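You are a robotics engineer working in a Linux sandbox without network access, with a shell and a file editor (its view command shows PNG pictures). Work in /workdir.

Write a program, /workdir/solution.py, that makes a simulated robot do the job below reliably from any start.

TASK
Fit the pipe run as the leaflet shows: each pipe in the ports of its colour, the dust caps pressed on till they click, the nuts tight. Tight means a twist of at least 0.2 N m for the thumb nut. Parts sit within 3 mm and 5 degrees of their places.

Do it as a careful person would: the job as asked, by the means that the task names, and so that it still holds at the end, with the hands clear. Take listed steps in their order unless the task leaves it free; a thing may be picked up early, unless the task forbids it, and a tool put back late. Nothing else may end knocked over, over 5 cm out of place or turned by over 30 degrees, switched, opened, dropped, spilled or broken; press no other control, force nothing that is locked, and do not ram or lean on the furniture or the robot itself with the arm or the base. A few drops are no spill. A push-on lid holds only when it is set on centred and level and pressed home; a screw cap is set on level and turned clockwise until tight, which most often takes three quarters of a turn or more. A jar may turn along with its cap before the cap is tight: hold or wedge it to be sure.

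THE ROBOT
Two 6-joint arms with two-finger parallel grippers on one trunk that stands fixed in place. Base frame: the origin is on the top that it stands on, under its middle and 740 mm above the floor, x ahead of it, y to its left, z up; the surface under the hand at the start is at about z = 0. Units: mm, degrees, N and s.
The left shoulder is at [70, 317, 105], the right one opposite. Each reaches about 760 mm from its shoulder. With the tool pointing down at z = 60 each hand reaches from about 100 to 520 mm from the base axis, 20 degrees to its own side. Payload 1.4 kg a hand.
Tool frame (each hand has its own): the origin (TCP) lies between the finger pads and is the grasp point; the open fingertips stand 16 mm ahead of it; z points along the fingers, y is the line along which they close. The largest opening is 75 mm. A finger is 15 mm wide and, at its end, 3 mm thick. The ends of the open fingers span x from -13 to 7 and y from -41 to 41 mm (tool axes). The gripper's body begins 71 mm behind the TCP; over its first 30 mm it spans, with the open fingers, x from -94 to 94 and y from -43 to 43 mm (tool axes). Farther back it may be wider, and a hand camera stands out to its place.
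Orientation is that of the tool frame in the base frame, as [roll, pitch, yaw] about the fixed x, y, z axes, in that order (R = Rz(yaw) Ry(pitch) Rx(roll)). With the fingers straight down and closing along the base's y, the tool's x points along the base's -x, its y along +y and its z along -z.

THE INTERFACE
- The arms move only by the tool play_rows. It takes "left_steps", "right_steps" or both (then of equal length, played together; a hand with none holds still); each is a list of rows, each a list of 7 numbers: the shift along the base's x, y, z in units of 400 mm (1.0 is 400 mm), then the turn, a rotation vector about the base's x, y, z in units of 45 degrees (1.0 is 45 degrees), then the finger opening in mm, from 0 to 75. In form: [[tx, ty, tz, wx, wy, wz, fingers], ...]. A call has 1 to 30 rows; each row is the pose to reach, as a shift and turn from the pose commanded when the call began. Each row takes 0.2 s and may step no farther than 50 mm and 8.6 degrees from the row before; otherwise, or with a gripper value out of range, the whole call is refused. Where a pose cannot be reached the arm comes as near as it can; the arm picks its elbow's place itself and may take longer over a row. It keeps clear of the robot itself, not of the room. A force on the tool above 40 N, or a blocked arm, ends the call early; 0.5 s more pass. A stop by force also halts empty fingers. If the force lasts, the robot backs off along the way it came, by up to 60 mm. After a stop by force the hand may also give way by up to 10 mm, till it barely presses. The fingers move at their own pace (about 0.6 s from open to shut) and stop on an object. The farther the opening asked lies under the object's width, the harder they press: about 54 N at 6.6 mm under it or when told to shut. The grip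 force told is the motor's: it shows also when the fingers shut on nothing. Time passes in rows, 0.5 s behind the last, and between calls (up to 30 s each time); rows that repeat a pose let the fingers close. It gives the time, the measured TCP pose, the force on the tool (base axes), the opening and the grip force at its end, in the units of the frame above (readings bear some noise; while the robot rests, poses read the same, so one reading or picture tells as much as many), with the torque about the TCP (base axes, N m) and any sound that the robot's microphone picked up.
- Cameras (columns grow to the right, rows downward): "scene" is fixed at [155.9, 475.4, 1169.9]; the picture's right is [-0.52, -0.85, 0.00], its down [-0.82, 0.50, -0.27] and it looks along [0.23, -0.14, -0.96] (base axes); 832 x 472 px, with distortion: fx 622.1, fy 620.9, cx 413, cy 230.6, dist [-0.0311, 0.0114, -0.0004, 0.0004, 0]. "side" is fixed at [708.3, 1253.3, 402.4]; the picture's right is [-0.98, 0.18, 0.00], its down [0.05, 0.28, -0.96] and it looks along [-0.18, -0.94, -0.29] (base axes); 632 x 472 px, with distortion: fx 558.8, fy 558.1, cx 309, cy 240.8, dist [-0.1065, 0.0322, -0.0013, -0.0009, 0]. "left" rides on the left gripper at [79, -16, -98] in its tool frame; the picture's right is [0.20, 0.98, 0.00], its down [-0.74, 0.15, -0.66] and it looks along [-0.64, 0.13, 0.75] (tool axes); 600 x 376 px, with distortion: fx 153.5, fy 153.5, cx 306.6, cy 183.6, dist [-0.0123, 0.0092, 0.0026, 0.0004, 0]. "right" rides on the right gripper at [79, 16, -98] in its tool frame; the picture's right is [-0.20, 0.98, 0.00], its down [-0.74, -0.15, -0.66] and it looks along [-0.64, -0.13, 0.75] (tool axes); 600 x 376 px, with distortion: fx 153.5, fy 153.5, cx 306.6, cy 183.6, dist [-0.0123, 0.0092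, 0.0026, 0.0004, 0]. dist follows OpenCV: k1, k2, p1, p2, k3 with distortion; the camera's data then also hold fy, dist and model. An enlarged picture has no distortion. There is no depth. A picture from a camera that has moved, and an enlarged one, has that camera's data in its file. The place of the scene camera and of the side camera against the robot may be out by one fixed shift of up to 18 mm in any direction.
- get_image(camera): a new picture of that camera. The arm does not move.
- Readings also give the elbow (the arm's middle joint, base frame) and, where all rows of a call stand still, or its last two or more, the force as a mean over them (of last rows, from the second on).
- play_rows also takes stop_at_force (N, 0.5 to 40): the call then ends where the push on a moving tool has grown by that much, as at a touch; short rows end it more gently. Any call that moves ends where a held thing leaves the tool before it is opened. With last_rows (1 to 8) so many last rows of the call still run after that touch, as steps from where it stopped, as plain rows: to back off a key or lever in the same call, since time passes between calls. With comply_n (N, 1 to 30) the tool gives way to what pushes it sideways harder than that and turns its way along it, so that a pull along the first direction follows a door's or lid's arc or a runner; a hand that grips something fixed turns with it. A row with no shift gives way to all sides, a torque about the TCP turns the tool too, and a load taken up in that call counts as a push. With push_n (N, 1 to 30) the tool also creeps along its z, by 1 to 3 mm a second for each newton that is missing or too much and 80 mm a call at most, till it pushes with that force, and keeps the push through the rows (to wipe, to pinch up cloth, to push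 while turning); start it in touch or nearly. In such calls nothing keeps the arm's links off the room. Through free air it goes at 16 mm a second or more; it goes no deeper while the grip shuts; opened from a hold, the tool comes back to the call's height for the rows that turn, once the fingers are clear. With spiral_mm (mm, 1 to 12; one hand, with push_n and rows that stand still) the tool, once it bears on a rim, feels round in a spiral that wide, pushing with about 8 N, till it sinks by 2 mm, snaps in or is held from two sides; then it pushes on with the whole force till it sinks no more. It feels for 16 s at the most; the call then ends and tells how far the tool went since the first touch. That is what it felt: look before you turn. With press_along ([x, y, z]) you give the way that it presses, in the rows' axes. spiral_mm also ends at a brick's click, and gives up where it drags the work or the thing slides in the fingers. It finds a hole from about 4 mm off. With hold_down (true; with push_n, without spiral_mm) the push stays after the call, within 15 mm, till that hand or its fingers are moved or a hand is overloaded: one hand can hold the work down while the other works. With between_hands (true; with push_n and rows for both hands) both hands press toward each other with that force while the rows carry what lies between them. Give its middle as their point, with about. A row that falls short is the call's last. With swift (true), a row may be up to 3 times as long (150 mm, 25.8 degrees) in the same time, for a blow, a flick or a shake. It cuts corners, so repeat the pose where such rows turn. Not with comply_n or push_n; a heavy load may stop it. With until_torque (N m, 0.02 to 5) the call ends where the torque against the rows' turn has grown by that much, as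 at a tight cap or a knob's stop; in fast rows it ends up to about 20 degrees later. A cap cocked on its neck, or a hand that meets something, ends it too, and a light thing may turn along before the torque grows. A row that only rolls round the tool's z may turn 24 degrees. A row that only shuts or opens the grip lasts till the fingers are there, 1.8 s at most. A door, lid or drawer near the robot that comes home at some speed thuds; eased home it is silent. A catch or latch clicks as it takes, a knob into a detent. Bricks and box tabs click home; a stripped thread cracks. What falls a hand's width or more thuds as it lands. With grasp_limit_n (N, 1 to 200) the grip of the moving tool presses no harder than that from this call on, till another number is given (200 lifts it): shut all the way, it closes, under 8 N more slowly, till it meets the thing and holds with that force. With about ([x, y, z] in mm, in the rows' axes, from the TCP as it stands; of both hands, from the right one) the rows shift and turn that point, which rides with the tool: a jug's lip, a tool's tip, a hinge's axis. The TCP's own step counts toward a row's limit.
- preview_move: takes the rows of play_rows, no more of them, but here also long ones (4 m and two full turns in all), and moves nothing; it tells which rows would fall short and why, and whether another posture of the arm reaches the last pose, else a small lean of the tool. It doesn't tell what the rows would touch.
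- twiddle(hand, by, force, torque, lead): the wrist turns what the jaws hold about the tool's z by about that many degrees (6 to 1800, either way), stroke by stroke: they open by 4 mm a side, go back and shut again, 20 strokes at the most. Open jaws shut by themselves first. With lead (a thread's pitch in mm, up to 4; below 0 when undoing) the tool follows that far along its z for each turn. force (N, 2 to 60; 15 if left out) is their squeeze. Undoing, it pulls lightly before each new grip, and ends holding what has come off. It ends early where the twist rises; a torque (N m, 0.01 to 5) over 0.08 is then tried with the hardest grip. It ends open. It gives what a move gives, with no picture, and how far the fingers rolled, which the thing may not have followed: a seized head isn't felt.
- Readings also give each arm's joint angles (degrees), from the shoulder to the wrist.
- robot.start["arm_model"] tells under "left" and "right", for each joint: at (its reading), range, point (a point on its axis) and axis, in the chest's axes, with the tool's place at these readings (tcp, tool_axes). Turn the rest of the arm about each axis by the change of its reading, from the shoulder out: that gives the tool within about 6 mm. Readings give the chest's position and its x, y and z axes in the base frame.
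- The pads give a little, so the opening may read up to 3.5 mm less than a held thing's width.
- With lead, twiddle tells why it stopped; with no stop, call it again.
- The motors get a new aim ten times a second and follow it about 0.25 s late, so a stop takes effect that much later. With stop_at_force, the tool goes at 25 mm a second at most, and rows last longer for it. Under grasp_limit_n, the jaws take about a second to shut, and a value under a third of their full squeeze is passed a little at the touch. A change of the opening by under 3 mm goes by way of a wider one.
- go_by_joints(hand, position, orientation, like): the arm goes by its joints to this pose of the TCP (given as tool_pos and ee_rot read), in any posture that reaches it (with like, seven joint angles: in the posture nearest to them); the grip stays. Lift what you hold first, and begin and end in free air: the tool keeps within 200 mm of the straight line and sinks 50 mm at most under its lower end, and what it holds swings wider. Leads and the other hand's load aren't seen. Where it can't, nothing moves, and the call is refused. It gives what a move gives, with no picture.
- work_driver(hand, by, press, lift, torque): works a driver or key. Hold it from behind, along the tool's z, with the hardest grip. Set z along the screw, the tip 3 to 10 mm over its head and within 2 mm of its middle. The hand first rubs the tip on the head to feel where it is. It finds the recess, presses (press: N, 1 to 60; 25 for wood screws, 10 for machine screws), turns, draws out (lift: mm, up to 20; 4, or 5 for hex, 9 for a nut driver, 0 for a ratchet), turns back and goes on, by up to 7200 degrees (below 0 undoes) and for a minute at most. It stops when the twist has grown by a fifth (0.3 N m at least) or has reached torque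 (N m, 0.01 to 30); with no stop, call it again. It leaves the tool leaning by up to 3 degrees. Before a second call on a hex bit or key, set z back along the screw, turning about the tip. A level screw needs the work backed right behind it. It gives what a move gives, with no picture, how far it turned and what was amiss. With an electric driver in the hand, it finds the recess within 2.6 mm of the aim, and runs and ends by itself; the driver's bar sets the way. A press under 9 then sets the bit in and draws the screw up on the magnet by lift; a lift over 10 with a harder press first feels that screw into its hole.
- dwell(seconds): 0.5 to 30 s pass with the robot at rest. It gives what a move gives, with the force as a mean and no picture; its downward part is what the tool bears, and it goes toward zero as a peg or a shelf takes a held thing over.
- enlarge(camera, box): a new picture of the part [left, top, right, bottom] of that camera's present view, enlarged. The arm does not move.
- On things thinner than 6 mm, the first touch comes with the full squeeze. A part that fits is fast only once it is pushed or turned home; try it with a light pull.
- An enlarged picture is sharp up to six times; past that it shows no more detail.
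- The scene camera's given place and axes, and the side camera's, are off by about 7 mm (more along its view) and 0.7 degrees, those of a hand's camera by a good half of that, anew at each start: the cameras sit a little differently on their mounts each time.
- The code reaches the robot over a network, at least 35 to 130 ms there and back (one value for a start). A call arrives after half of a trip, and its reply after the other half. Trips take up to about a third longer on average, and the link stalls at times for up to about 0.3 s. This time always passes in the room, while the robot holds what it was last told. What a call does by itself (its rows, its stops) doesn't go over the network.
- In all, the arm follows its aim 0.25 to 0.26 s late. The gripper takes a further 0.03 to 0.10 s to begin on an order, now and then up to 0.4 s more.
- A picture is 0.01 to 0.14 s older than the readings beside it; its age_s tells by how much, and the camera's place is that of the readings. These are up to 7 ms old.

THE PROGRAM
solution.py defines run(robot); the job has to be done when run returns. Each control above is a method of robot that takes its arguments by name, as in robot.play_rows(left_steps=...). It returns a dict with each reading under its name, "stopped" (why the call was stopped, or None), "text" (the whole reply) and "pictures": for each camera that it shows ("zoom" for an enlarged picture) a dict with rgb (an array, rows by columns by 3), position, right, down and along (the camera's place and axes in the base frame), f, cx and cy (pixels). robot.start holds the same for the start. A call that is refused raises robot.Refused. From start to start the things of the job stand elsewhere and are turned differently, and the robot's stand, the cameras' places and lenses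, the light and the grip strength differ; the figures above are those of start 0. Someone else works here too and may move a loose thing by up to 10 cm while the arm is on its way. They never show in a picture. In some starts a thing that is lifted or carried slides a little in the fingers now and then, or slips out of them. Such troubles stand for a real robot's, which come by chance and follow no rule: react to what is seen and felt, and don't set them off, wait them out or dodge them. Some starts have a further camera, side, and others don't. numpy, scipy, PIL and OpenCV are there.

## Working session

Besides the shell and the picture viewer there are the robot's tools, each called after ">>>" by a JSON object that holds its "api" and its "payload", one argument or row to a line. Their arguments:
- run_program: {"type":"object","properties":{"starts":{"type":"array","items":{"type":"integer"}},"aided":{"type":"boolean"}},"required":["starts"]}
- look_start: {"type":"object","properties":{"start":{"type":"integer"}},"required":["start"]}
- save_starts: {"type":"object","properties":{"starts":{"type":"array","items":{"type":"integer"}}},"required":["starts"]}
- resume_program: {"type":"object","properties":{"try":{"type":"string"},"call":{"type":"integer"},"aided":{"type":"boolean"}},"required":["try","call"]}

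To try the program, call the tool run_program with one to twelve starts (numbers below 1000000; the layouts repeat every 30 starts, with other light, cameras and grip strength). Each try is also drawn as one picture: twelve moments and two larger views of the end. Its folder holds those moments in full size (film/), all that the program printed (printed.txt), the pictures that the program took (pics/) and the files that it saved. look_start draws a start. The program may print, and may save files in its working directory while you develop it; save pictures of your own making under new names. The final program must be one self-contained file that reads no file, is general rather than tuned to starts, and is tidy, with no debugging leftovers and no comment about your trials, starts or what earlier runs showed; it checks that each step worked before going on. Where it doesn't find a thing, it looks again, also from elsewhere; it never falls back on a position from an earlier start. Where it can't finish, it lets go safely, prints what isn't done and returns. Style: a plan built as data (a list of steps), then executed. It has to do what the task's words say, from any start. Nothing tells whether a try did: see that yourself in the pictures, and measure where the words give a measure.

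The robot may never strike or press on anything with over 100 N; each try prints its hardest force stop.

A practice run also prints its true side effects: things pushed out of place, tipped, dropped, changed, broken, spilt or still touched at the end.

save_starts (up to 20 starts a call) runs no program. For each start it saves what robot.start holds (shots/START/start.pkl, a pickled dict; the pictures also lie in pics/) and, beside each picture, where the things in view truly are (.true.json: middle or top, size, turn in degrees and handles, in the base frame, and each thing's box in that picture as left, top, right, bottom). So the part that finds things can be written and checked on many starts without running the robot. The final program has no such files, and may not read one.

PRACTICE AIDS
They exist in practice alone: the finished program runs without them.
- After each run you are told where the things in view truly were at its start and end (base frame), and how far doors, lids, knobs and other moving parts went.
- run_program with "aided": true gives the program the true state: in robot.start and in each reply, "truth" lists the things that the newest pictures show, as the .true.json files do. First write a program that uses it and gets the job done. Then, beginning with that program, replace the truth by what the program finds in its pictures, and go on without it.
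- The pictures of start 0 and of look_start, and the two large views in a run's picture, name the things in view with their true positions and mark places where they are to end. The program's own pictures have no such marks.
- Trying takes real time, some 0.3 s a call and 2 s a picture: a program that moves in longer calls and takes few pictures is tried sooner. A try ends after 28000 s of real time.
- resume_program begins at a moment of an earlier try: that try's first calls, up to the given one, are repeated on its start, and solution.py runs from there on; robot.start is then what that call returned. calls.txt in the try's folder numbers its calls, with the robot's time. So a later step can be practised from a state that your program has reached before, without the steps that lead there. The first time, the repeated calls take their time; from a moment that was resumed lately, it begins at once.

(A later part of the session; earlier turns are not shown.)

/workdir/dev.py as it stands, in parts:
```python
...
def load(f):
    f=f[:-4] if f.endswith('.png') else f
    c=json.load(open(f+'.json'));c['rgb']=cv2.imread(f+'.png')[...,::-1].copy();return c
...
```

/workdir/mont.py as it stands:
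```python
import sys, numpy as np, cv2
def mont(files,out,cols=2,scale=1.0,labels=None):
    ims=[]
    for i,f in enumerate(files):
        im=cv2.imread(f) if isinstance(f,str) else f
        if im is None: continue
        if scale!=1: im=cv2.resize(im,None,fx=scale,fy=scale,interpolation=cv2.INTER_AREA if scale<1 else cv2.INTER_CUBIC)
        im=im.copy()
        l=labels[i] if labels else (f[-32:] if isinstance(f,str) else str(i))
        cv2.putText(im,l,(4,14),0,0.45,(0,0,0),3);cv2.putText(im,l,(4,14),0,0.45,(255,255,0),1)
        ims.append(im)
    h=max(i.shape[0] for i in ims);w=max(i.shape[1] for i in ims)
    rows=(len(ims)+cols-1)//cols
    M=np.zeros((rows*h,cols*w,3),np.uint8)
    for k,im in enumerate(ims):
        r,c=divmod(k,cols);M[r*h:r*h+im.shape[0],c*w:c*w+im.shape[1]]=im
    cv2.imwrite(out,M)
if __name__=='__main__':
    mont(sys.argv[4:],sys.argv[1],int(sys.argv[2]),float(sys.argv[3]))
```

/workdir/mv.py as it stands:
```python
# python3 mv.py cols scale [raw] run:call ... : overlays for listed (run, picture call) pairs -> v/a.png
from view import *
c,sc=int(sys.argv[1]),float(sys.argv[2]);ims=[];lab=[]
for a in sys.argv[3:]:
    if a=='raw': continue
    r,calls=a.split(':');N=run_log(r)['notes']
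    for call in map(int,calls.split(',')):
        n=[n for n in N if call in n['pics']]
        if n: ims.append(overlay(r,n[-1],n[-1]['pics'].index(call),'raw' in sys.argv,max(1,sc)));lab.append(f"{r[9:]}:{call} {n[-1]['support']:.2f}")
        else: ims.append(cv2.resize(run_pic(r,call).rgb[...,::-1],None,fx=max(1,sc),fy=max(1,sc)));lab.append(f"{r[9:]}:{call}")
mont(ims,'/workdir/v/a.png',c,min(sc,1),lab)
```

```bash
cd /workdir && for s in 1 3 5 7 9 10 11 12 13 14 17; do echo "== $s"; awk '/SNAP 15/{exit} /SNAP/{k=$4" "$5; r=0} /ON RIM/{r++; R[k]=r} /TROUBLE/{print "   " k ": " substr($0,1,100)} END{for(x in R) printf "%s rim %d; ", x, R[x]; print ""}' runs/013_start$s/log.txt | uniq -f 4 | head -8; done; sed -n '/^\[388 /,/^\[432 /p' runs/013_start1/log.txt | cut -c1-190 | head -60
```

```text
== 1
   0 dust: [89 124s] TROUBLE Trouble the base plate does not show where it should
   8 red: [519 645s] TROUBLE Lost the red pipe slipped out
   8 red: [525 653s] TROUBLE Trouble no way found to bring the red pipe to its place
7 blue rim 7; 
== 3

== 5

== 7

== 9
   9 brown: [522 696s] TROUBLE Lost the brown block is not where it was
8 red rim 1; 2 dust rim 1; 
== 10
   10 brown: [480 616s] TROUBLE Lost the brown block is not where it was
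   11 purple: [766 928s] TROUBLE Trouble the purple pipe does not go on
3 dust rim 1; 11 purple rim 11; 
== 11
   9 brown: [478 578s] TROUBLE Lost the brown block is not where it was
   11 purple: [568 695s] TROUBLE Trouble something is in the way of the fingers at the purple pipe
8 red rim 8; 
== 12
12 green rim 1; 
== 13
   10 brown: [536 670s] TROUBLE Lost the brown block is not where it was
8 red rim 1; 2 dust rim 4; 
== 14
   7 blue: [359 469s] TROUBLE Trouble the left arm was stopped: stopped in row 7 (left hand): the held thing le
   7 blue: [373 494s] TROUBLE Trouble something is in the way of the fingers at the blue pipe
3 dust rim 1; 
== 17
   5 black: [251 350s] TROUBLE Trouble something is in the way of the fingers at the black block
   9 brown: [441 598s] TROUBLE Lost the brown block is not where it was
   10 brown: [519 713s] TROUBLE Trouble the right arm fell short
14 cream rim 1; 
[388 506s] grasp miss [-0.23  0.06  0.15] push 1.19
[389 507s] closed 11.10 50.80 off [-0.24 -0.    0.15 -0.02  0.08  0.  ]
[391 509s] hold across 1.66 sup 0.65 [ 0.08 -0.12  0.81 -1.49  0.13 -0.26] SLID
[391 509s] correct l blue pipe pic [391] ok sup 0.67 n 110 moved [ 0.1 -0.1  0.  -0.5 -0.2 -0.1] at [337. 555.  67.]
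[391 509s] off plan [-0.38 -0.15 -0.66  2.    0.05  0.33] room [30.01 22.34] gap [ 5.05  5.02 47.62]
[395 516s] hold across 1.51 sup 0.61 [-0.6   0.02  0.9  -1.53  0.64  0.18] SLID
[395 516s] correct l blue pipe pic [395] ok sup 0.61 n 116 moved [-0.  0.  0.  0.  0.  0.] at [328. 276.  92.]
[395 516s] off plan [ 0.25 -0.41 -1.65  3.52  0.73  0.15] room [31.84 24.12] gap [ 5.72  5.6  46.3 ]
[396 516s] correct l base plate pic [396] ok sup 0.57 n 436 moved [ 0.1  0.   0.6  0.1 -0.2  0.2] at [299. 276.   1.]
[398 518s] hold across 0.73 sup 0.65 [-0.12 -0.05  0.42  0.81  0.04  0.09] 
[398 518s] correct l blue pipe pic [398] ok sup 0.64 n 118 moved [-0.1 -0.   0.3  0.5  0.1  0.1] at [327. 277.  80.]
[399 518s] correct l base plate pic [399] ok sup 0.57 n 463 moved [-0.8 -0.5 -0.2 -0.   0.   0. ] at [298. 277.   0.]
[400 520s] step 18.00 miss [ 0.22  0.56 18.81  0.22  0.35 18.97] lag [ 0.28  0.82  0.29 -1.03  0.48  0.52] F [-1.  -0.8  0.8] push 0.73
[401 521s] step 18.00 miss [ 0.12 -0.01 16.73  0.12 -0.21 16.6 ] lag [0.28 0.51 0.29 0.57 0.35 0.57] F [-1.7 -0.9  0.4] push -0.99
[402 522s] step 14.66 miss [-0.17 -1.   14.24 -0.17 -1.09 13.75] lag [ 0.25  0.4   0.23 -0.66  0.35  0.62] F [-2.4 -0.5  0.3] push -1.60
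[403 523s] step 12.00 miss [-0.11 -0.61 12.9  -0.11 -0.7  12.35] lag [ 0.25  0.58  0.19 -0.79  0.35  0.37] F [-0.9 -1.6  0.7] push -0.62
[404 525s] step 10.62 miss [ 0.1   0.71 12.67  0.1   0.62 12.26] lag [ 0.25  1.    0.18 -0.75  0.35  0.37] F [-1.5 -1.1  1.6] push 1.65
[405 526s] step 10.47 miss [-0.19  0.51 12.3  -0.19  0.66 11.89] lag [ 0.18  1.37  0.18 -0.42  0.36  0.37] F [-4.1 -0.5  2.3] push 3.61
[406 527s] step 10.09 miss [ 0.16  0.31 11.68  0.16  0.43 11.6 ] lag [ 0.18  1.72  0.17 -0.42 -0.42 -0.5 ] F [-3.7  0.6  3.6] push 5.55
[407 527s] hold across 0.74 sup 0.65 [-0.43  0.02  0.43 -0.19  0.19  0.26] 
[407 527s] correct l blue pipe pic [407] ok sup 0.62 n 117 moved [-0.1  0.   0.2  0.1  0.   0.1] at [330. 276.  70.]
[407 527s] ON RIM 0.00 0.00 [-0.09  0.16 11.96 -0.09  0.66 11.84]
[409 528s] hold across 0.82 sup 0.64 [-0.23 -0.05  0.15 -0.88  0.09  0.09] 
[409 528s] correct l blue pipe pic [409] ok sup 0.63 n 122 moved [-0.1 -0.   0.1 -0.5  0.1  0. ] at [329. 276.  80.]
[410 528s] correct l base plate pic [410] ok sup 0.59 n 433 moved [ 0.4  0.7 -0.5  0.1 -0.  -0. ] at [300. 276.  -0.]
[411 530s] step 18.00 miss [-0.2  -1.51 19.83 -0.21 -1.5  19.1 ] lag [-0.28  0.81 -0.69 -0.91  0.67 -0.37] F [-3.4  0.9 -1. ] push 0.65
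[412 532s] step 18.00 miss [ 0.09  0.3  18.78  0.09  0.31 18.15] lag [-0.28  0.89 -0.67 -0.89  0.35 -0.37] F [-3.9  1.1 -1.2] push 1.03
[413 533s] step 16.46 miss [ 0.28  1.47 18.43  0.28  1.48 17.91] lag [-0.28  1.26 -0.67 -0.67  0.35 -0.37] F [-1.9  0.7 -0.7] push 3.04
[414 534s] step 16.17 miss [ 0.1   0.19 15.55  0.1   0.17 14.55] lag [-0.27  0.98 -0.67  0.62  0.35 -0.37] F [-2.9  0.9 -1.3] push 1.52
[415 535s] step 13.05 miss [ 0.01 -0.29 13.87  0.01 -0.32 12.63] lag [-0.27  1.01 -0.67 -0.6   0.35 -0.37] F [-4.   1.8 -0.4] push 1.64
[416 536s] step 11.25 miss [ 0.01 -0.3  13.83  0.01 -0.33 12.58] lag [-0.27  1.44 -0.67 -0.78  0.35 -0.37] F [-4.2  1.3  0.8] push 3.96
[417 537s] step 11.20 miss [ 0.04 -0.11 13.64  0.04 -0.14 12.16] lag [-0.27  1.41 -0.26 -1.29  0.35 -0.37] F [-4.9  1.8  2.8] push 3.78
[418 539s] step 10.90 miss [ 0.04 -0.13 13.58  0.04 -0.16 12.09] lag [-0.27  1.83 -0.26 -1.44  0.35 -0.37] F [-4.7  0.5  4.6] push 6.07
[419 539s] hold across 0.38 sup 0.63 [-0.25  0.02  0.28  0.17  0.04  0.12] 
[419 539s] correct l blue pipe pic [419] ok sup 0.63 n 112 moved [-0.   0.   0.1  0.1 -0.   0. ] at [331. 276.  71.]
[419 539s] ON RIM 0.00 0.00 [-0.   -0.1  13.57 -0.01  0.01 12.16]
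[421 540s] hold across 0.54 sup 0.64 [-0.05  0.05 -0.02  0.62 -0.06  0.03] 
[421 540s] correct l blue pipe pic [421] ok sup 0.64 n 119 moved [ 0.   0.  -0.   0.2 -0.   0. ] at [327. 276.  78.]
[422 540s] correct l base plate pic [422] ok sup 0.57 n 438 moved [-0.1 -0.2  0.3 -0.  -0.   0. ] at [299. 276.   1.]
[423 542s] step 18.00 miss [ 0.1   0.43 19.53  0.1   0.4  19.64] lag [-0.27  0.93  0.32 -0.87  0.51 -0.37] F [-0.5  0.2  1.5] push 1.33
[424 543s] step 18.00 miss [ 0.27  1.5  17.95  0.27  1.48 18.06] lag [-0.27  1.    0.25 -0.8   0.58 -0.37] F [-0.2 -0.6  1.3] push 1.71
[425 544s] step 16.01 miss [ 0.2   1.74 15.46  0.2   1.72 15.24] lag [-0.27  0.87  0.22 -0.68  0.62 -0.37] F [-0.8  1.5  1.2] push 0.96
[426 546s] step 13.35 miss [ 0.09  1.27 14.03  0.09  0.98 13.6 ] lag [-0.27  1.02  0.17 -0.74  0.35 -0.3 ] F [-2.1  0.2  0.9] push 1.78
[427 547s] step 11.82 miss [-1.23  1.49 13.83 -1.24  1.65 11.97] lag [-0.27  1.24  0.16 -0.81 -0.03  0.44] F [-1.8  0.7  4.3] push 2.94
[428 548s] step 10.90 miss [-1.14  1.74 13.71 -1.15  1.86 11.87] lag [-0.26  1.66  0.13 -0.86 -0.79  0.37] F [-3.8  1.5  3.6] push 5.20
[429 548s] hold across 0.53 sup 0.64 [-0.27 -0.01  0.26  0.45  0.16  0.09] 
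[429 548s] correct l blue pipe pic [429] ok sup 0.64 n 110 moved [-0.   0.   0.1  0.1  0.   0. ] at [331. 277.  71.]
[429 548s] ON RIM 0.00 1.50 [-1.22  1.74 13.78 -1.23  1.96 11.92]
[431 549s] hold across 2.06 sup 0.63 [-0.52 -0.14  0.38 -2.76  0.31  0.05] SLID
[431 549s] correct l blue pipe pic [431] ok sup 0.64 n 116 moved [-0.1 -0.1  0.2 -0.1 -0.  -0. ] at [330. 276.  82.]
[431 549s] off plan [ 1.12 -0.66 -3.04  5.9   1.14 -0.05] room [34.45 26.89] gap [ 6.59  5.67 44.52]
[432 549s] correct l base plate pic [432] ok sup 0.56 n 440 moved [-0.3  0.2 -0.2  0.1  0.   0.1] at [299. 276.   0.]
```

```bash
cd /workdir && sed -n '/^\[488 /,/^\[526 /p' runs/013_start1/log.txt | grep -v shows| cut -c1-170 | head -60; python3 mv.py 3 1 013_start1:407,419,429 raw && cp v/a.png v/b.png && python3 mv.py 3 1 013_start1:407,419,429 && python3 mont.py v/c.png 1 1 v/b.png v/a.png
```

```text
[488 607s] hold across 1.01 sup 0.65 [-0.33 -0.04  0.14  0.48  0.39  0.17] 
[488 607s] correct l blue pipe pic [488] ok sup 0.63 n 114 moved [-0.1  0.1  0.1  0.2  0.2  0.1] at [331. 276.  71.]
[488 607s] ON RIM 0.00 3.00 [-0.5   2.04 13.2  -0.5   2.5  12.18]
[490 609s] hold across 0.48 sup 0.63 [-0.1  -0.14 -0.13 -0.34  0.06 -0.02] 
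[490 609s] correct l blue pipe pic [490] ok sup 0.63 n 124 moved [-0.  -0.   0.  -0.3  0.  -0. ] at [328. 276.  81.]
[491 609s] correct l base plate pic [491] ok sup 0.57 n 445 moved [-0.3  0.7 -0.   0.1  0.1  0. ] at [300. 276.   0.]
[492 611s] step 18.00 miss [-0.   -3.   18.56 -0.   -3.34 18.13] lag [ 0.28  0.55 -0.69 -0.58 -0.32  0.56] F [-3.8  0.1 -2. ] push -0.73
[493 612s] step 16.35 miss [ 0.18 -3.06 18.46  0.18 -3.22 18.2 ] lag [ 0.28  0.99 -0.67 -0.74 -0.27  0.6 ] F [-2.9  0.6 -1.3] push 1.69
[494 613s] step 16.33 miss [ 0.14 -2.83 16.33  0.14 -2.92 15.8 ] lag [ 0.28  0.92 -0.67 -0.7   0.47  0.62] F [-3.4  0.9 -1. ] push 1.25
[495 614s] step 14.06 miss [ 0.04 -3.45 14.09  0.04 -3.45 13.25] lag [ 0.28  0.79 -0.66 -0.78  0.35  0.35] F [-3.8  0.5 -1. ] push 0.55
[496 616s] step 11.67 miss [ 0.13 -2.88 12.99  0.12 -2.89 12.11] lag [ 0.28  0.99 -0.66 -0.81  0.35  0.35] F [-3.5 -0.2 -1.4] push 1.58
[497 617s] step 10.55 miss [ 0.07 -2.94 11.19  0.06 -2.91 10.09] lag [ 0.27  0.96 -0.62 -0.83  0.35  0.35] F [-4.4  0.  -2.1] push 1.40
[498 618s] step 8.64 miss [ 0.11 -2.61  9.64  0.11 -2.58  8.43] lag [ 0.27  1.03 -0.62 -0.78  0.35  0.35] F [-3.5  0.6 -0.5] push 1.79
[499 619s] step 7.04 miss [-0.23 -2.88  7.28 -0.23 -2.61  5.82] lag [ 0.21  0.9  -0.62 -0.7   0.35  0.35] F [-4.1  0.4 -1.8] push 1.03
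[500 619s] hold across 0.70 sup 0.64 [-0.19  0.02  0.01  0.49  0.22  0.07] 
[500 619s] correct l blue pipe pic [500] ok sup 0.62 n 113 moved [-0.   0.   0.   0.1  0.1  0. ] at [329. 276.  65.]
[501 621s] lower [-0.41 -2.52  1.93 -0.41 -2.11  1.89] push -8.85
[502 622s] press 3 [-0.07 -2.86  0.15 -0.07 -2.74  0.52] F [ 2.6 -0.6  3.6] push 2.12 ['heard: snap']
[506 627s] correct l base plate pic [506] ok sup 0.62 n 460 moved [ 0.3  0.2 -0.1 -0.  -0.1  0. ] at [299. 276.   0.]
[507 627s] correct l blue pipe pic [507] ok sup 0.66 n 142 moved [-0.1 -0.9  0.3  0.1  0.5 -0.1] at [328. 276.  59.]
[507 627s] SEATED blue pipe [ 1.28 -0.64]
[507 627s] SNAP 8 red pipe
[507 627s] plan red pipe direct left 4.88 relay None
[507 627s] carry left [8. 0. 0.] [-21.    -0.97   6.93] from [338. 589.  33.] to [269. 276.  58.]
[511 634s] correct l red pipe pic [511] ok sup 0.70 n 134 moved [-1.1  2.1  6.   0.1  0.9 -0. ] at [336. 591.  39.]
[513 636s] correct l red pipe pic [513] ok sup 0.69 n 151 moved [-0.4  0.3  0.8 -0.4  0.1  0.1] at [336. 591.  40.]
[514 638s] grasp miss [-1.8  -1.68  2.09] push 2.35
[515 639s] grasp miss [-2.11 -1.99 -2.42] push 1.10
[516 640s] grasp miss [-0.57 -0.35 -1.73] push -8.67
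[517 641s] grasp miss [ 1.17  1.16 -0.82] push -9.08
[518 643s] closed 11.20 50.70 off [ 1.08 -0.   -1.    0.5   0.39 -0.  ]
[519 645s] TROUBLE Lost the red pipe slipped out
[525 653s] identify l red pipe pic [525] ok sup 0.72 n 185 moved [  1.8   9.3 -15.    0.    2.1   0.5] at [334. 618.  24.]
[525 653s] plan red pipe direct left inf relay None
[525 653s] TROUBLE Trouble no way found to bring the red pipe to its place
[526 653s] plan red pipe direct left inf relay None
```

View /workdir/v/c.png

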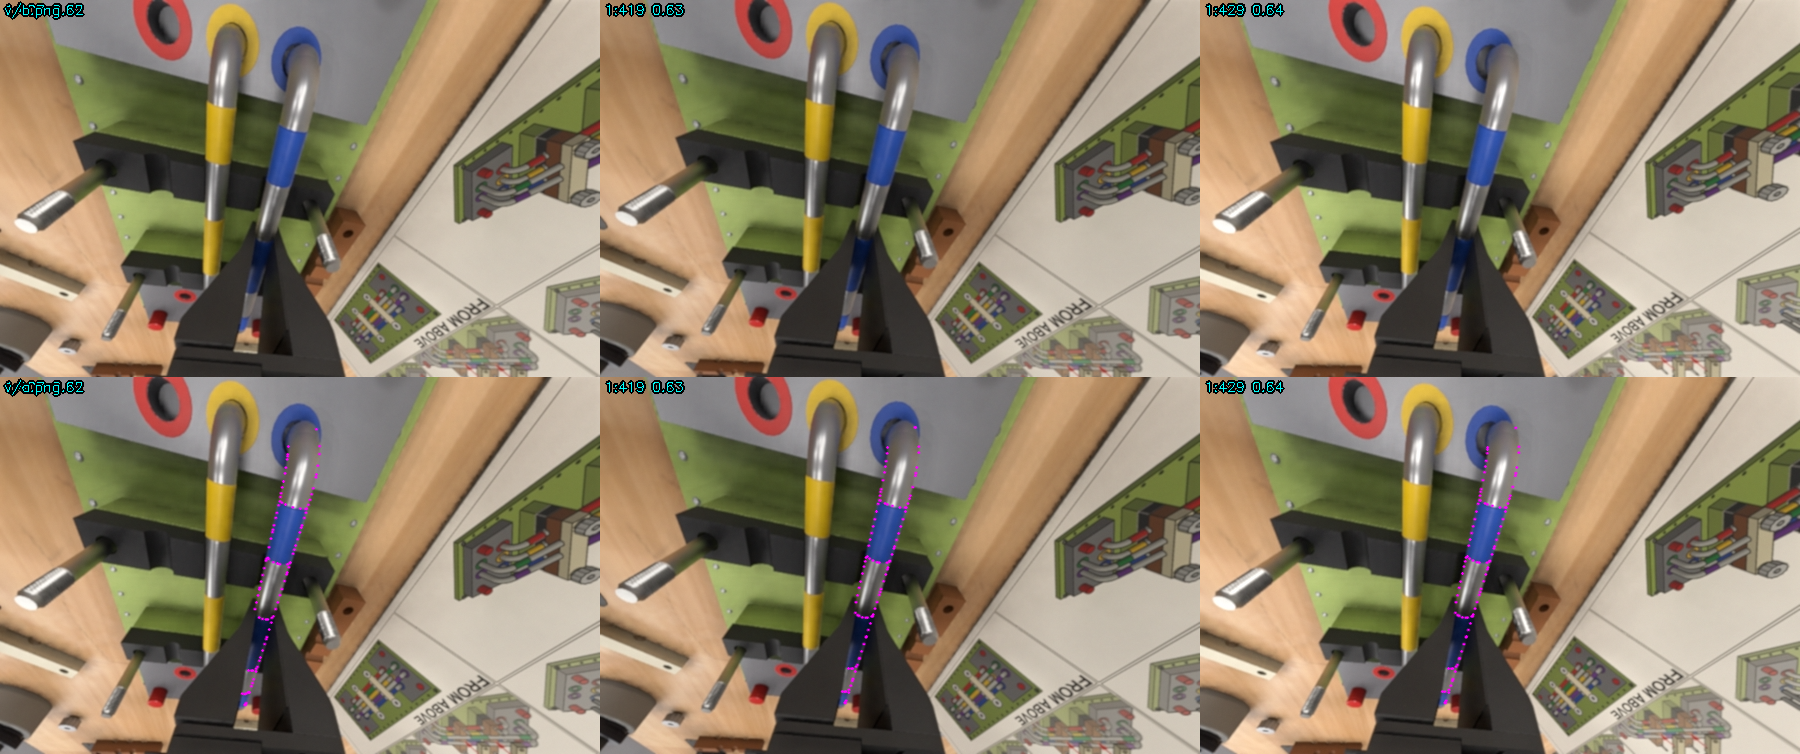

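```bash
cd /workdir && cat > t32.py <<'E'
import pickle,sys,numpy as np
np.set_printoptions(precision=1,suppress=True,linewidth=200)
r=sys.argv[1];a,b=int(sys.argv[2]),int(sys.argv[3])
L=pickle.load(open(f'runs/{r}/log.pkl','rb'))
for p in L['plays']:
    if a<=p['call']<=b:
        t=[l for l in p['text'].splitlines() if not l.startswith(('left_','right_','t:','chest'))]
        print(p['call'],p['t'],p['h'][0],p['T'][:3,3],'w',p['width'],p['squeeze'],'F',p['force'],'lag',p['aim']-p['q'],t)
E
python3 t32.py 013_start1 514 521; python3 t32.py 013_start9 884 889;  python3 t32.py 013_start14 350 362; sed -n '/^\[345 /,/^\[374 /p' runs/013_start14/log.txt | grep -v "shows\|^left\|^right"| cut -c1-170; ls runs/013_start1 runs/013_start1/pics | grep -v zoom
```

```text
514 637.7 l [313.4 588.6  48.4] w 25.9 0.0 F [ 0.5 -0.9  1.7] lag [ 0.5  1.6  0.1 -0.6  0.5 -0.4] ["left joints allow a turn about the tool's z of: [70.0, -170.0]"]
515 638.8 l [313.1 588.3  43.9] w 25.9 0.1 F [-3.  -2.6  0.4] lag [ 0.3  1.3  0.  -1.1  0.4 -0.5] ["left joints allow a turn about the tool's z of: [70.0, -170.0]"]
516 640.0 l [314.6 589.9  44.6] w 25.9 0.1 F [ 4.1  1.8 -1.2] lag [ 0.3 -1.3  0.1 -1.3  0.4 -0.4] ["left joints allow a turn about the tool's z of: [70.0, -170.0]"]
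517 641.2 l [316.3 591.4  45.5] w 25.9 0.0 F [ 2.8  3.1 -0.6] lag [ 0.3 -1.4  0.1 -0.8  0.4  0.6] ["left joints allow a turn about the tool's z of: [70.0, -170.0]"]
518 642.6 l [316.4 591.6  46.1] w 11.2 50.7 F [ 6.7  4.  -0.4] lag [ 0.3 -1.3  0.  -0.7  0.4  0.5] ["left joints allow a turn about the tool's z of: [70.0, -170.0]"]
519 644.6 l [315.1 590.9  70.6] w 12.3 0.1 F [-0.8 -0.1 -3.7] lag [ 0.3 -1.2 -2.   1.4  0.4  0.5] ["left joints allow a turn about the tool's z of: [70.0, -170.0]"]
521 646.0 l [315.5 591.5  73.3] w 20.6 0.0 F [ 0.1  0.  -3.2] lag [ 0.3 -1.2 -1.4  0.9  0.3  0.4] ["left joints allow a turn about the tool's z of: [70.0, -170.0]"]
884 1307.4 l [341.2 -69.6  21.2] w 25.4 60.3 F [ 0.7 -0.4  0.1] lag [-0.3 -1.5 -0.2  0.6  0.6  0.7] ["left joints allow a turn about the tool's z of: [70.0, -170.0]"]
885 1309.4 l [340.6 -69.4  48.3] w 25.4 60.2 F [-1.8  2.4 -3.3] lag [-0.3 -1.5 -1.3  0.8  0.6  0.6] ["left joints allow a turn about the tool's z of: [70.0, -170.0]"]
887 1310.9 l [341.  -70.6  72.5] w 25.4 59.8 F [-6.2  9.7 -4.6] lag [-0.3  1.3 -1.5  1.4  0.5  0.3] ["left joints allow a turn about the tool's z of: [70.0, -170.0]"]
888 1313.3 l [362.1  36.9 133.5] w 0.2 45.6 F [-6.5  6.1 -3.8] lag [ 6.4 -9.1  6.9  1.8  3.1 19.9] ["left joints allow a turn about the tool's z of: [100.0, -140.0]", 'stopped in row 9 (left hand): the held thing left the tool; the commanded pose is now the measured one']
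350 456.6 l [237.3 440.8  78.7] w 26.1 0.1 F [ 1.3 -0.4 -3.7] lag [ 0.7 -1.1 -1.1  0.7  0.9 -0.7] ["left joints allow a turn about the tool's z of: [110.0, -140.0]"]
351 458.3 l [236.6 440.5 123.4] w 26.1 0.0 F [-0.2  0.  -3. ] lag [-0.5 -0.7 -1.3  0.9  0.7  0.5] ["left joints allow a turn about the tool's z of: [110.0, -140.0]"]
352 461.2 l [273.  415.   92.8] w 26.1 0.1 F [2.6 2.7 2.4] lag [-0.8 -0.5  0.4 -0.5  1.1  0.9] ["left joints allow a turn about the tool's z of: [160.0, -90.0]"]
354 463.2 l [275.1 425.6  61.6] w 26.1 0.1 F [ 1.1 -1.7  2. ] lag [ 0.6  0.8  0.8 -0.7  0.6 -0.4] ["left joints allow a turn about the tool's z of: [150.0, -90.0]"]
356 464.9 l [276.8 430.9  43.6] w 26.1 0.1 F [ 1.1 -1.4  3.3] lag [ 0.7  0.8  0.7 -0.5 -0.8 -0.6] ["left joints allow a turn about the tool's z of: [150.0, -90.0]"]
357 466.3 l [276.8 430.9  43.6] w 10.9 56.5 F [ 0.6 -0.6  5.1] lag [ 0.7  0.8  0.7 -0.5 -0.8 -0.6] ["left joints allow a turn about the tool's z of: [150.0, -90.0]"]
358 468.6 l [276.3 431.2  70. ] w 0.0 43.5 F [ 0.3 -0.6 -0.1] lag [ 0.4 -1.3 -1.1  0.8 -0.6 -0.4] ["left joints allow a turn about the tool's z of: [150.0, -90.0]", 'stopped in row 7 (left hand): the held thing left the tool; the commanded pose is now the measured one']
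361 470.9 l [276.3 431.2  70. ] w 20.9 0.0 F [ 0.4 -0.6 -0.2] lag [0. 0. 0. 0. 0. 0.] ["left joints allow a turn about the tool's z of: [150.0, -90.0]"]
362 472.5 l [274.9 421.8  95.5] w 20.9 0.0 F [-1.1  1.3 -3.5] lag [-0.4 -0.8 -1.4  0.9  0.7  0.3] ["left joints allow a turn about the tool's z of: [160.0, -90.0]"]
[345 449s] step -3.13 miss [ 0.03 -0.07 -1.72  0.02 -0.42 -2.65] lag [ 0.08  1.06  0.4  -0.62 -0.47 -0.32] F [0.4 1.6 2.7] push 2.47
[346 450s] step -4.18 miss [-0.29 -0.01 -1.85 -0.3  -0.47 -2.88] lag [ 0.08  1.4   0.4  -0.86  0.82 -0.28] F [-1.8 -2.7  5. ] push 4.83
[346 450s] set down [-0.29 -0.01 -1.85 -0.3  -0.47 -2.88]
[349 455s] plan blue pipe direct left 5.49 relay None
[349 455s] carry left [  7.95 -15.97  -1.12] [-9.93 -0.94  6.66] from [281. 439.  39.] to [ 333. -121.   58.]
[353 461s] correct l blue pipe pic [353] ok sup 0.81 n 149 moved [ 1.1  2.4 -3.7  0.  -0.1  0.1] at [279. 441.  35.]
[355 463s] correct l blue pipe pic [355] ok sup 0.82 n 180 moved [-0.3 -0.3  0.5  0.1  0.2  0.1] at [281. 440.  36.]
[356 465s] grasp miss [ 0.68 -0.52  1.  ] push 0.54
[357 466s] closed 10.90 56.50 off [ 0.2   0.    1.08 -0.02  0.27 -0.  ]
[358 469s] STOPPED stopped in row 7 (left hand): the held thing left the tool; the commanded pose is now the measured one [ 0.3 -0.6 -0.1] 0.00 t: 468.6
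[359 469s] TROUBLE Trouble the left arm was stopped: stopped in row 7 (left hand): the held thing left the tool; the commanded pose is now the measured one
[366 479s] identify l blue pipe pic [366] ok sup 0.74 n 154 moved [  2.3  -6.5 -27.4  -0.1   4.7   0.7] at [277. 441.  12.]
[366 479s] plan blue pipe direct left 13.00 relay (left 3.24)
[366 479s] carry left [0. 0. 0.] [-66.   0.   7.] from [278. 441.   9.] to [124. -62.  39.]
[369 489s] correct l blue pipe pic [369] ok sup 0.77 n 123 moved [ 1.1  0.1 -3.4  0.  -2.4  0.6] at [279. 442.   6.]
[371 491s] correct l blue pipe pic [371] ok sup 0.70 n 123 moved [ 0.5  0.1 -0.7 -0.1 -0.3 -0.1] at [279. 442.   5.]
[372 493s] grasp miss [-0.6  -1.08  5.74] push 3.99
[373 494s] grasp miss [-0.9  -0.88  5.32] push 9.94
[373 494s] TROUBLE Trouble something is in the way of the fingers at the blue pipe
[381 504s] identify l blue pipe pic [381] ok sup 0.78 n 154 moved [  2.2  -8.2 -30.1   0.    2.1   1.2] at [278. 441.   9.]
[381 504s] plan blue pipe direct left inf relay (left 6.84)
[381 504s] carry left [0. 0. 0.] [-66.   0.   7.] from [279. 441.   9.] to [124. -62.  39.]
[384 516s] correct l blue pipe pic [384] ok sup 0.78 n 128 moved [ 1.   0.2 -2.2 -0.1 -1.1  0.5] at [279. 442.   7.]
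[386 518s] correct l blue pipe pic [386] ok sup 0.70 n 132 moved [ 0.5 -0.  -0.5 -0.1 -0.3 -0.1] at [279. 443.   7.]
[387 520s] grasp miss [-0.99 -0.54  5.71] push 3.94
[388 521s] grasp miss [-1.05 -0.58  5.47] push 11.48
[388 521s] TROUBLE Trouble something is in the way of the fingers at the blue pipe
[396 532s] identify l blue pipe pic [396] ok sup 0.80 n 159 moved [  4.3  -7.4 -30.9  -0.    0.7  -2.3] at [278. 441.   8.]
[396 532s] plan blue pipe direct left 14.13 relay (left 3.24)
[396 532s] carry left [0. 0. 0.] [-66.   0.   7.] from [279. 442.  11.] to [124. -62.  39.]
[399 542s] correct l blue pipe pic [399] ok sup 0.76 n 126 moved [ 1.1 -0.1 -2.5 -0.1 -1.6  0.4] at [279. 442.   8.]
[401 544s] correct l blue pipe pic [401] ok sup 0.66 n 133 moved [ 1.3 -0.  -0.4 -0.  -0.4  0.1] at [280. 443.   8.]
[402 546s] grasp miss [-1.13 -0.77  5.92] push 2.85
[403 547s] grasp miss [-0.79 -0.57  5.64] push 8.92
[403 547s] TROUBLE Trouble something is in the way of the fingers at the blue pipe
[411 558s] identify l blue pipe pic [411] ok sup 0.79 n 154 moved [  0.6  -7.6 -27.3   0.1   2.4   1.2] at [277. 442.  12.]
[411 558s] plan blue pipe direct left 8.17 relay None
[411 558s] carry left [  0. -16.   0.] [-9.93  0.    6.73] from [278. 442.  12.] to [ 334. -122.   58.]
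[414 566s] correct l blue pipe pic [414] ok sup 0.79 n 163 moved [ 0.9 -1.1 -2.5  0.2 -1.9  0.6] at [279. 442.  10.]
[416 568s] correct l blue pipe pic [416] ok sup 0.73 n 164 moved [ 0.1  0.1 -0.2 -0.   0.   0.1] at [279. 443.  10.]
[417 570s] grasp miss [-2.25 -3.35  5.68] push 5.84
[418 571s] grasp miss [-2.23 -3.32  5.47] push 12.38
[418 571s] TROUBLE Trouble something is in the way of the fingers at the blue pipe
[426 581s] identify l blue pipe pic [426] ok sup 0.79 n 153 moved [  2.3  -7.3 -26.2  -0.    2.4   1.2] at [277. 442.  13.]
[426 581s] plan blue pipe direct left 6.29 relay None
[426 581s] carry left [  0. -16.   0.] [-9.93  0.    6.73] from [278. 442.  13.] to [ 334. -122.   58.]
[429 589s] correct l blue pipe pic [429] ok sup 0.78 n 154 moved [ 1.3 -1.1 -2.1  0.3 -2.1  0.7] at [280. 443.  11.]
[431 591s] correct l blue pipe pic [431] ok sup 0.72 n 172 moved [-0.2  0.2  0.  -0.   0.1 -0. ] at [279. 443.  11.]
[432 593s] grasp miss [-2.1  -1.18  5.83] push 3.08
[433 594s] grasp miss [-2.13 -1.23  5.32] push 11.05
[433 594s] TROUBLE Trouble something is in the way of the fingers at the blue pipe
[441 606s] identify l blue pipe pic [441] ok sup 0.80 n 153 moved [  3.2  -7.4 -26.3   0.1   1.4   1.4] at [278. 443.  13.]
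[441 606s] plan blue pipe direct left 6.28 relay None
[441 606s] carry left [  0. -16.   0.] [-9.93  0.    6.73] from [278. 443.  14.] to [ 334. -122.   58.]
[444 613s] correct l blue pipe pic [444] ok sup 0.79 n 157 moved [ 1.1 -0.8 -1.7  0.1 -1.5  0.6] at [280. 443.  12.]
[446 615s] correct l blue pipe pic [446] ok sup 0.72 n 175 moved [-0.3  0.  -0.1 -0.1  0.2 -0.1] at [279. 443.  12.]
[447 617s] grasp miss [-1.56 -2.31  5.76] push 3.98
[448 618s] grasp miss [-1.47 -2.26  5.69] push 10.74
[448 618s] TROUBLE Trouble something is in the way of the fingers at the blue pipe
[456 629s] identify l blue pipe pic [456] ok sup 0.76 n 155 moved [  5.2  -4.4 -22.8   0.    2.3   1.2] at [277. 444.  16.]
[456 629s] plan blue pipe direct left 5.49 relay None
[456 629s] carry left [  7.95 -15.97  -1.12] [-9.93 -0.94  6.66] from [278. 444.  16.] to [ 334. -122.   58.]
[459 638s] correct l blue pipe pic [459] ok sup 0.76 n 154 moved [ 0.4 -2.9 -2.9 -0.1 -2.1  0.7] at [280. 443.  13.]
[461 639s] correct l blue pipe pic [461] ok sup 0.75 n 171 moved [-0.4  0.  -0.1 -0.1  0.1 -0.1] at [280. 443.  13.]
[462 641s] grasp miss [-1.5  -3.84  7.34] push 5.20
[463 642s] grasp miss [-1.48 -3.64  6.99] push 15.37
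[463 642s] TROUBLE Trouble something is in the way of the fingers at the blue pipe
[471 653s] identify l blue pipe pic [471] ok sup 0.78 n 158 moved [ -1.5  -5.6 -23.9   0.    1.7   1.3] at [279. 442.  15.]
runs/013_start1:
calls.txt
film
film.png
log.pkl
log.txt
pics
printed.txt
solution.py

runs/013_start1/pics:
000_left.json
000_left.png
000_right.json
000_right.png
000_scene.json
000_scene.png
000_side.json
000_side.png
106_scene.json
106_scene.png
564_scene.json
564_scene.png
570_scene.json
570_scene.png
571_scene.json
571_scene.png
```

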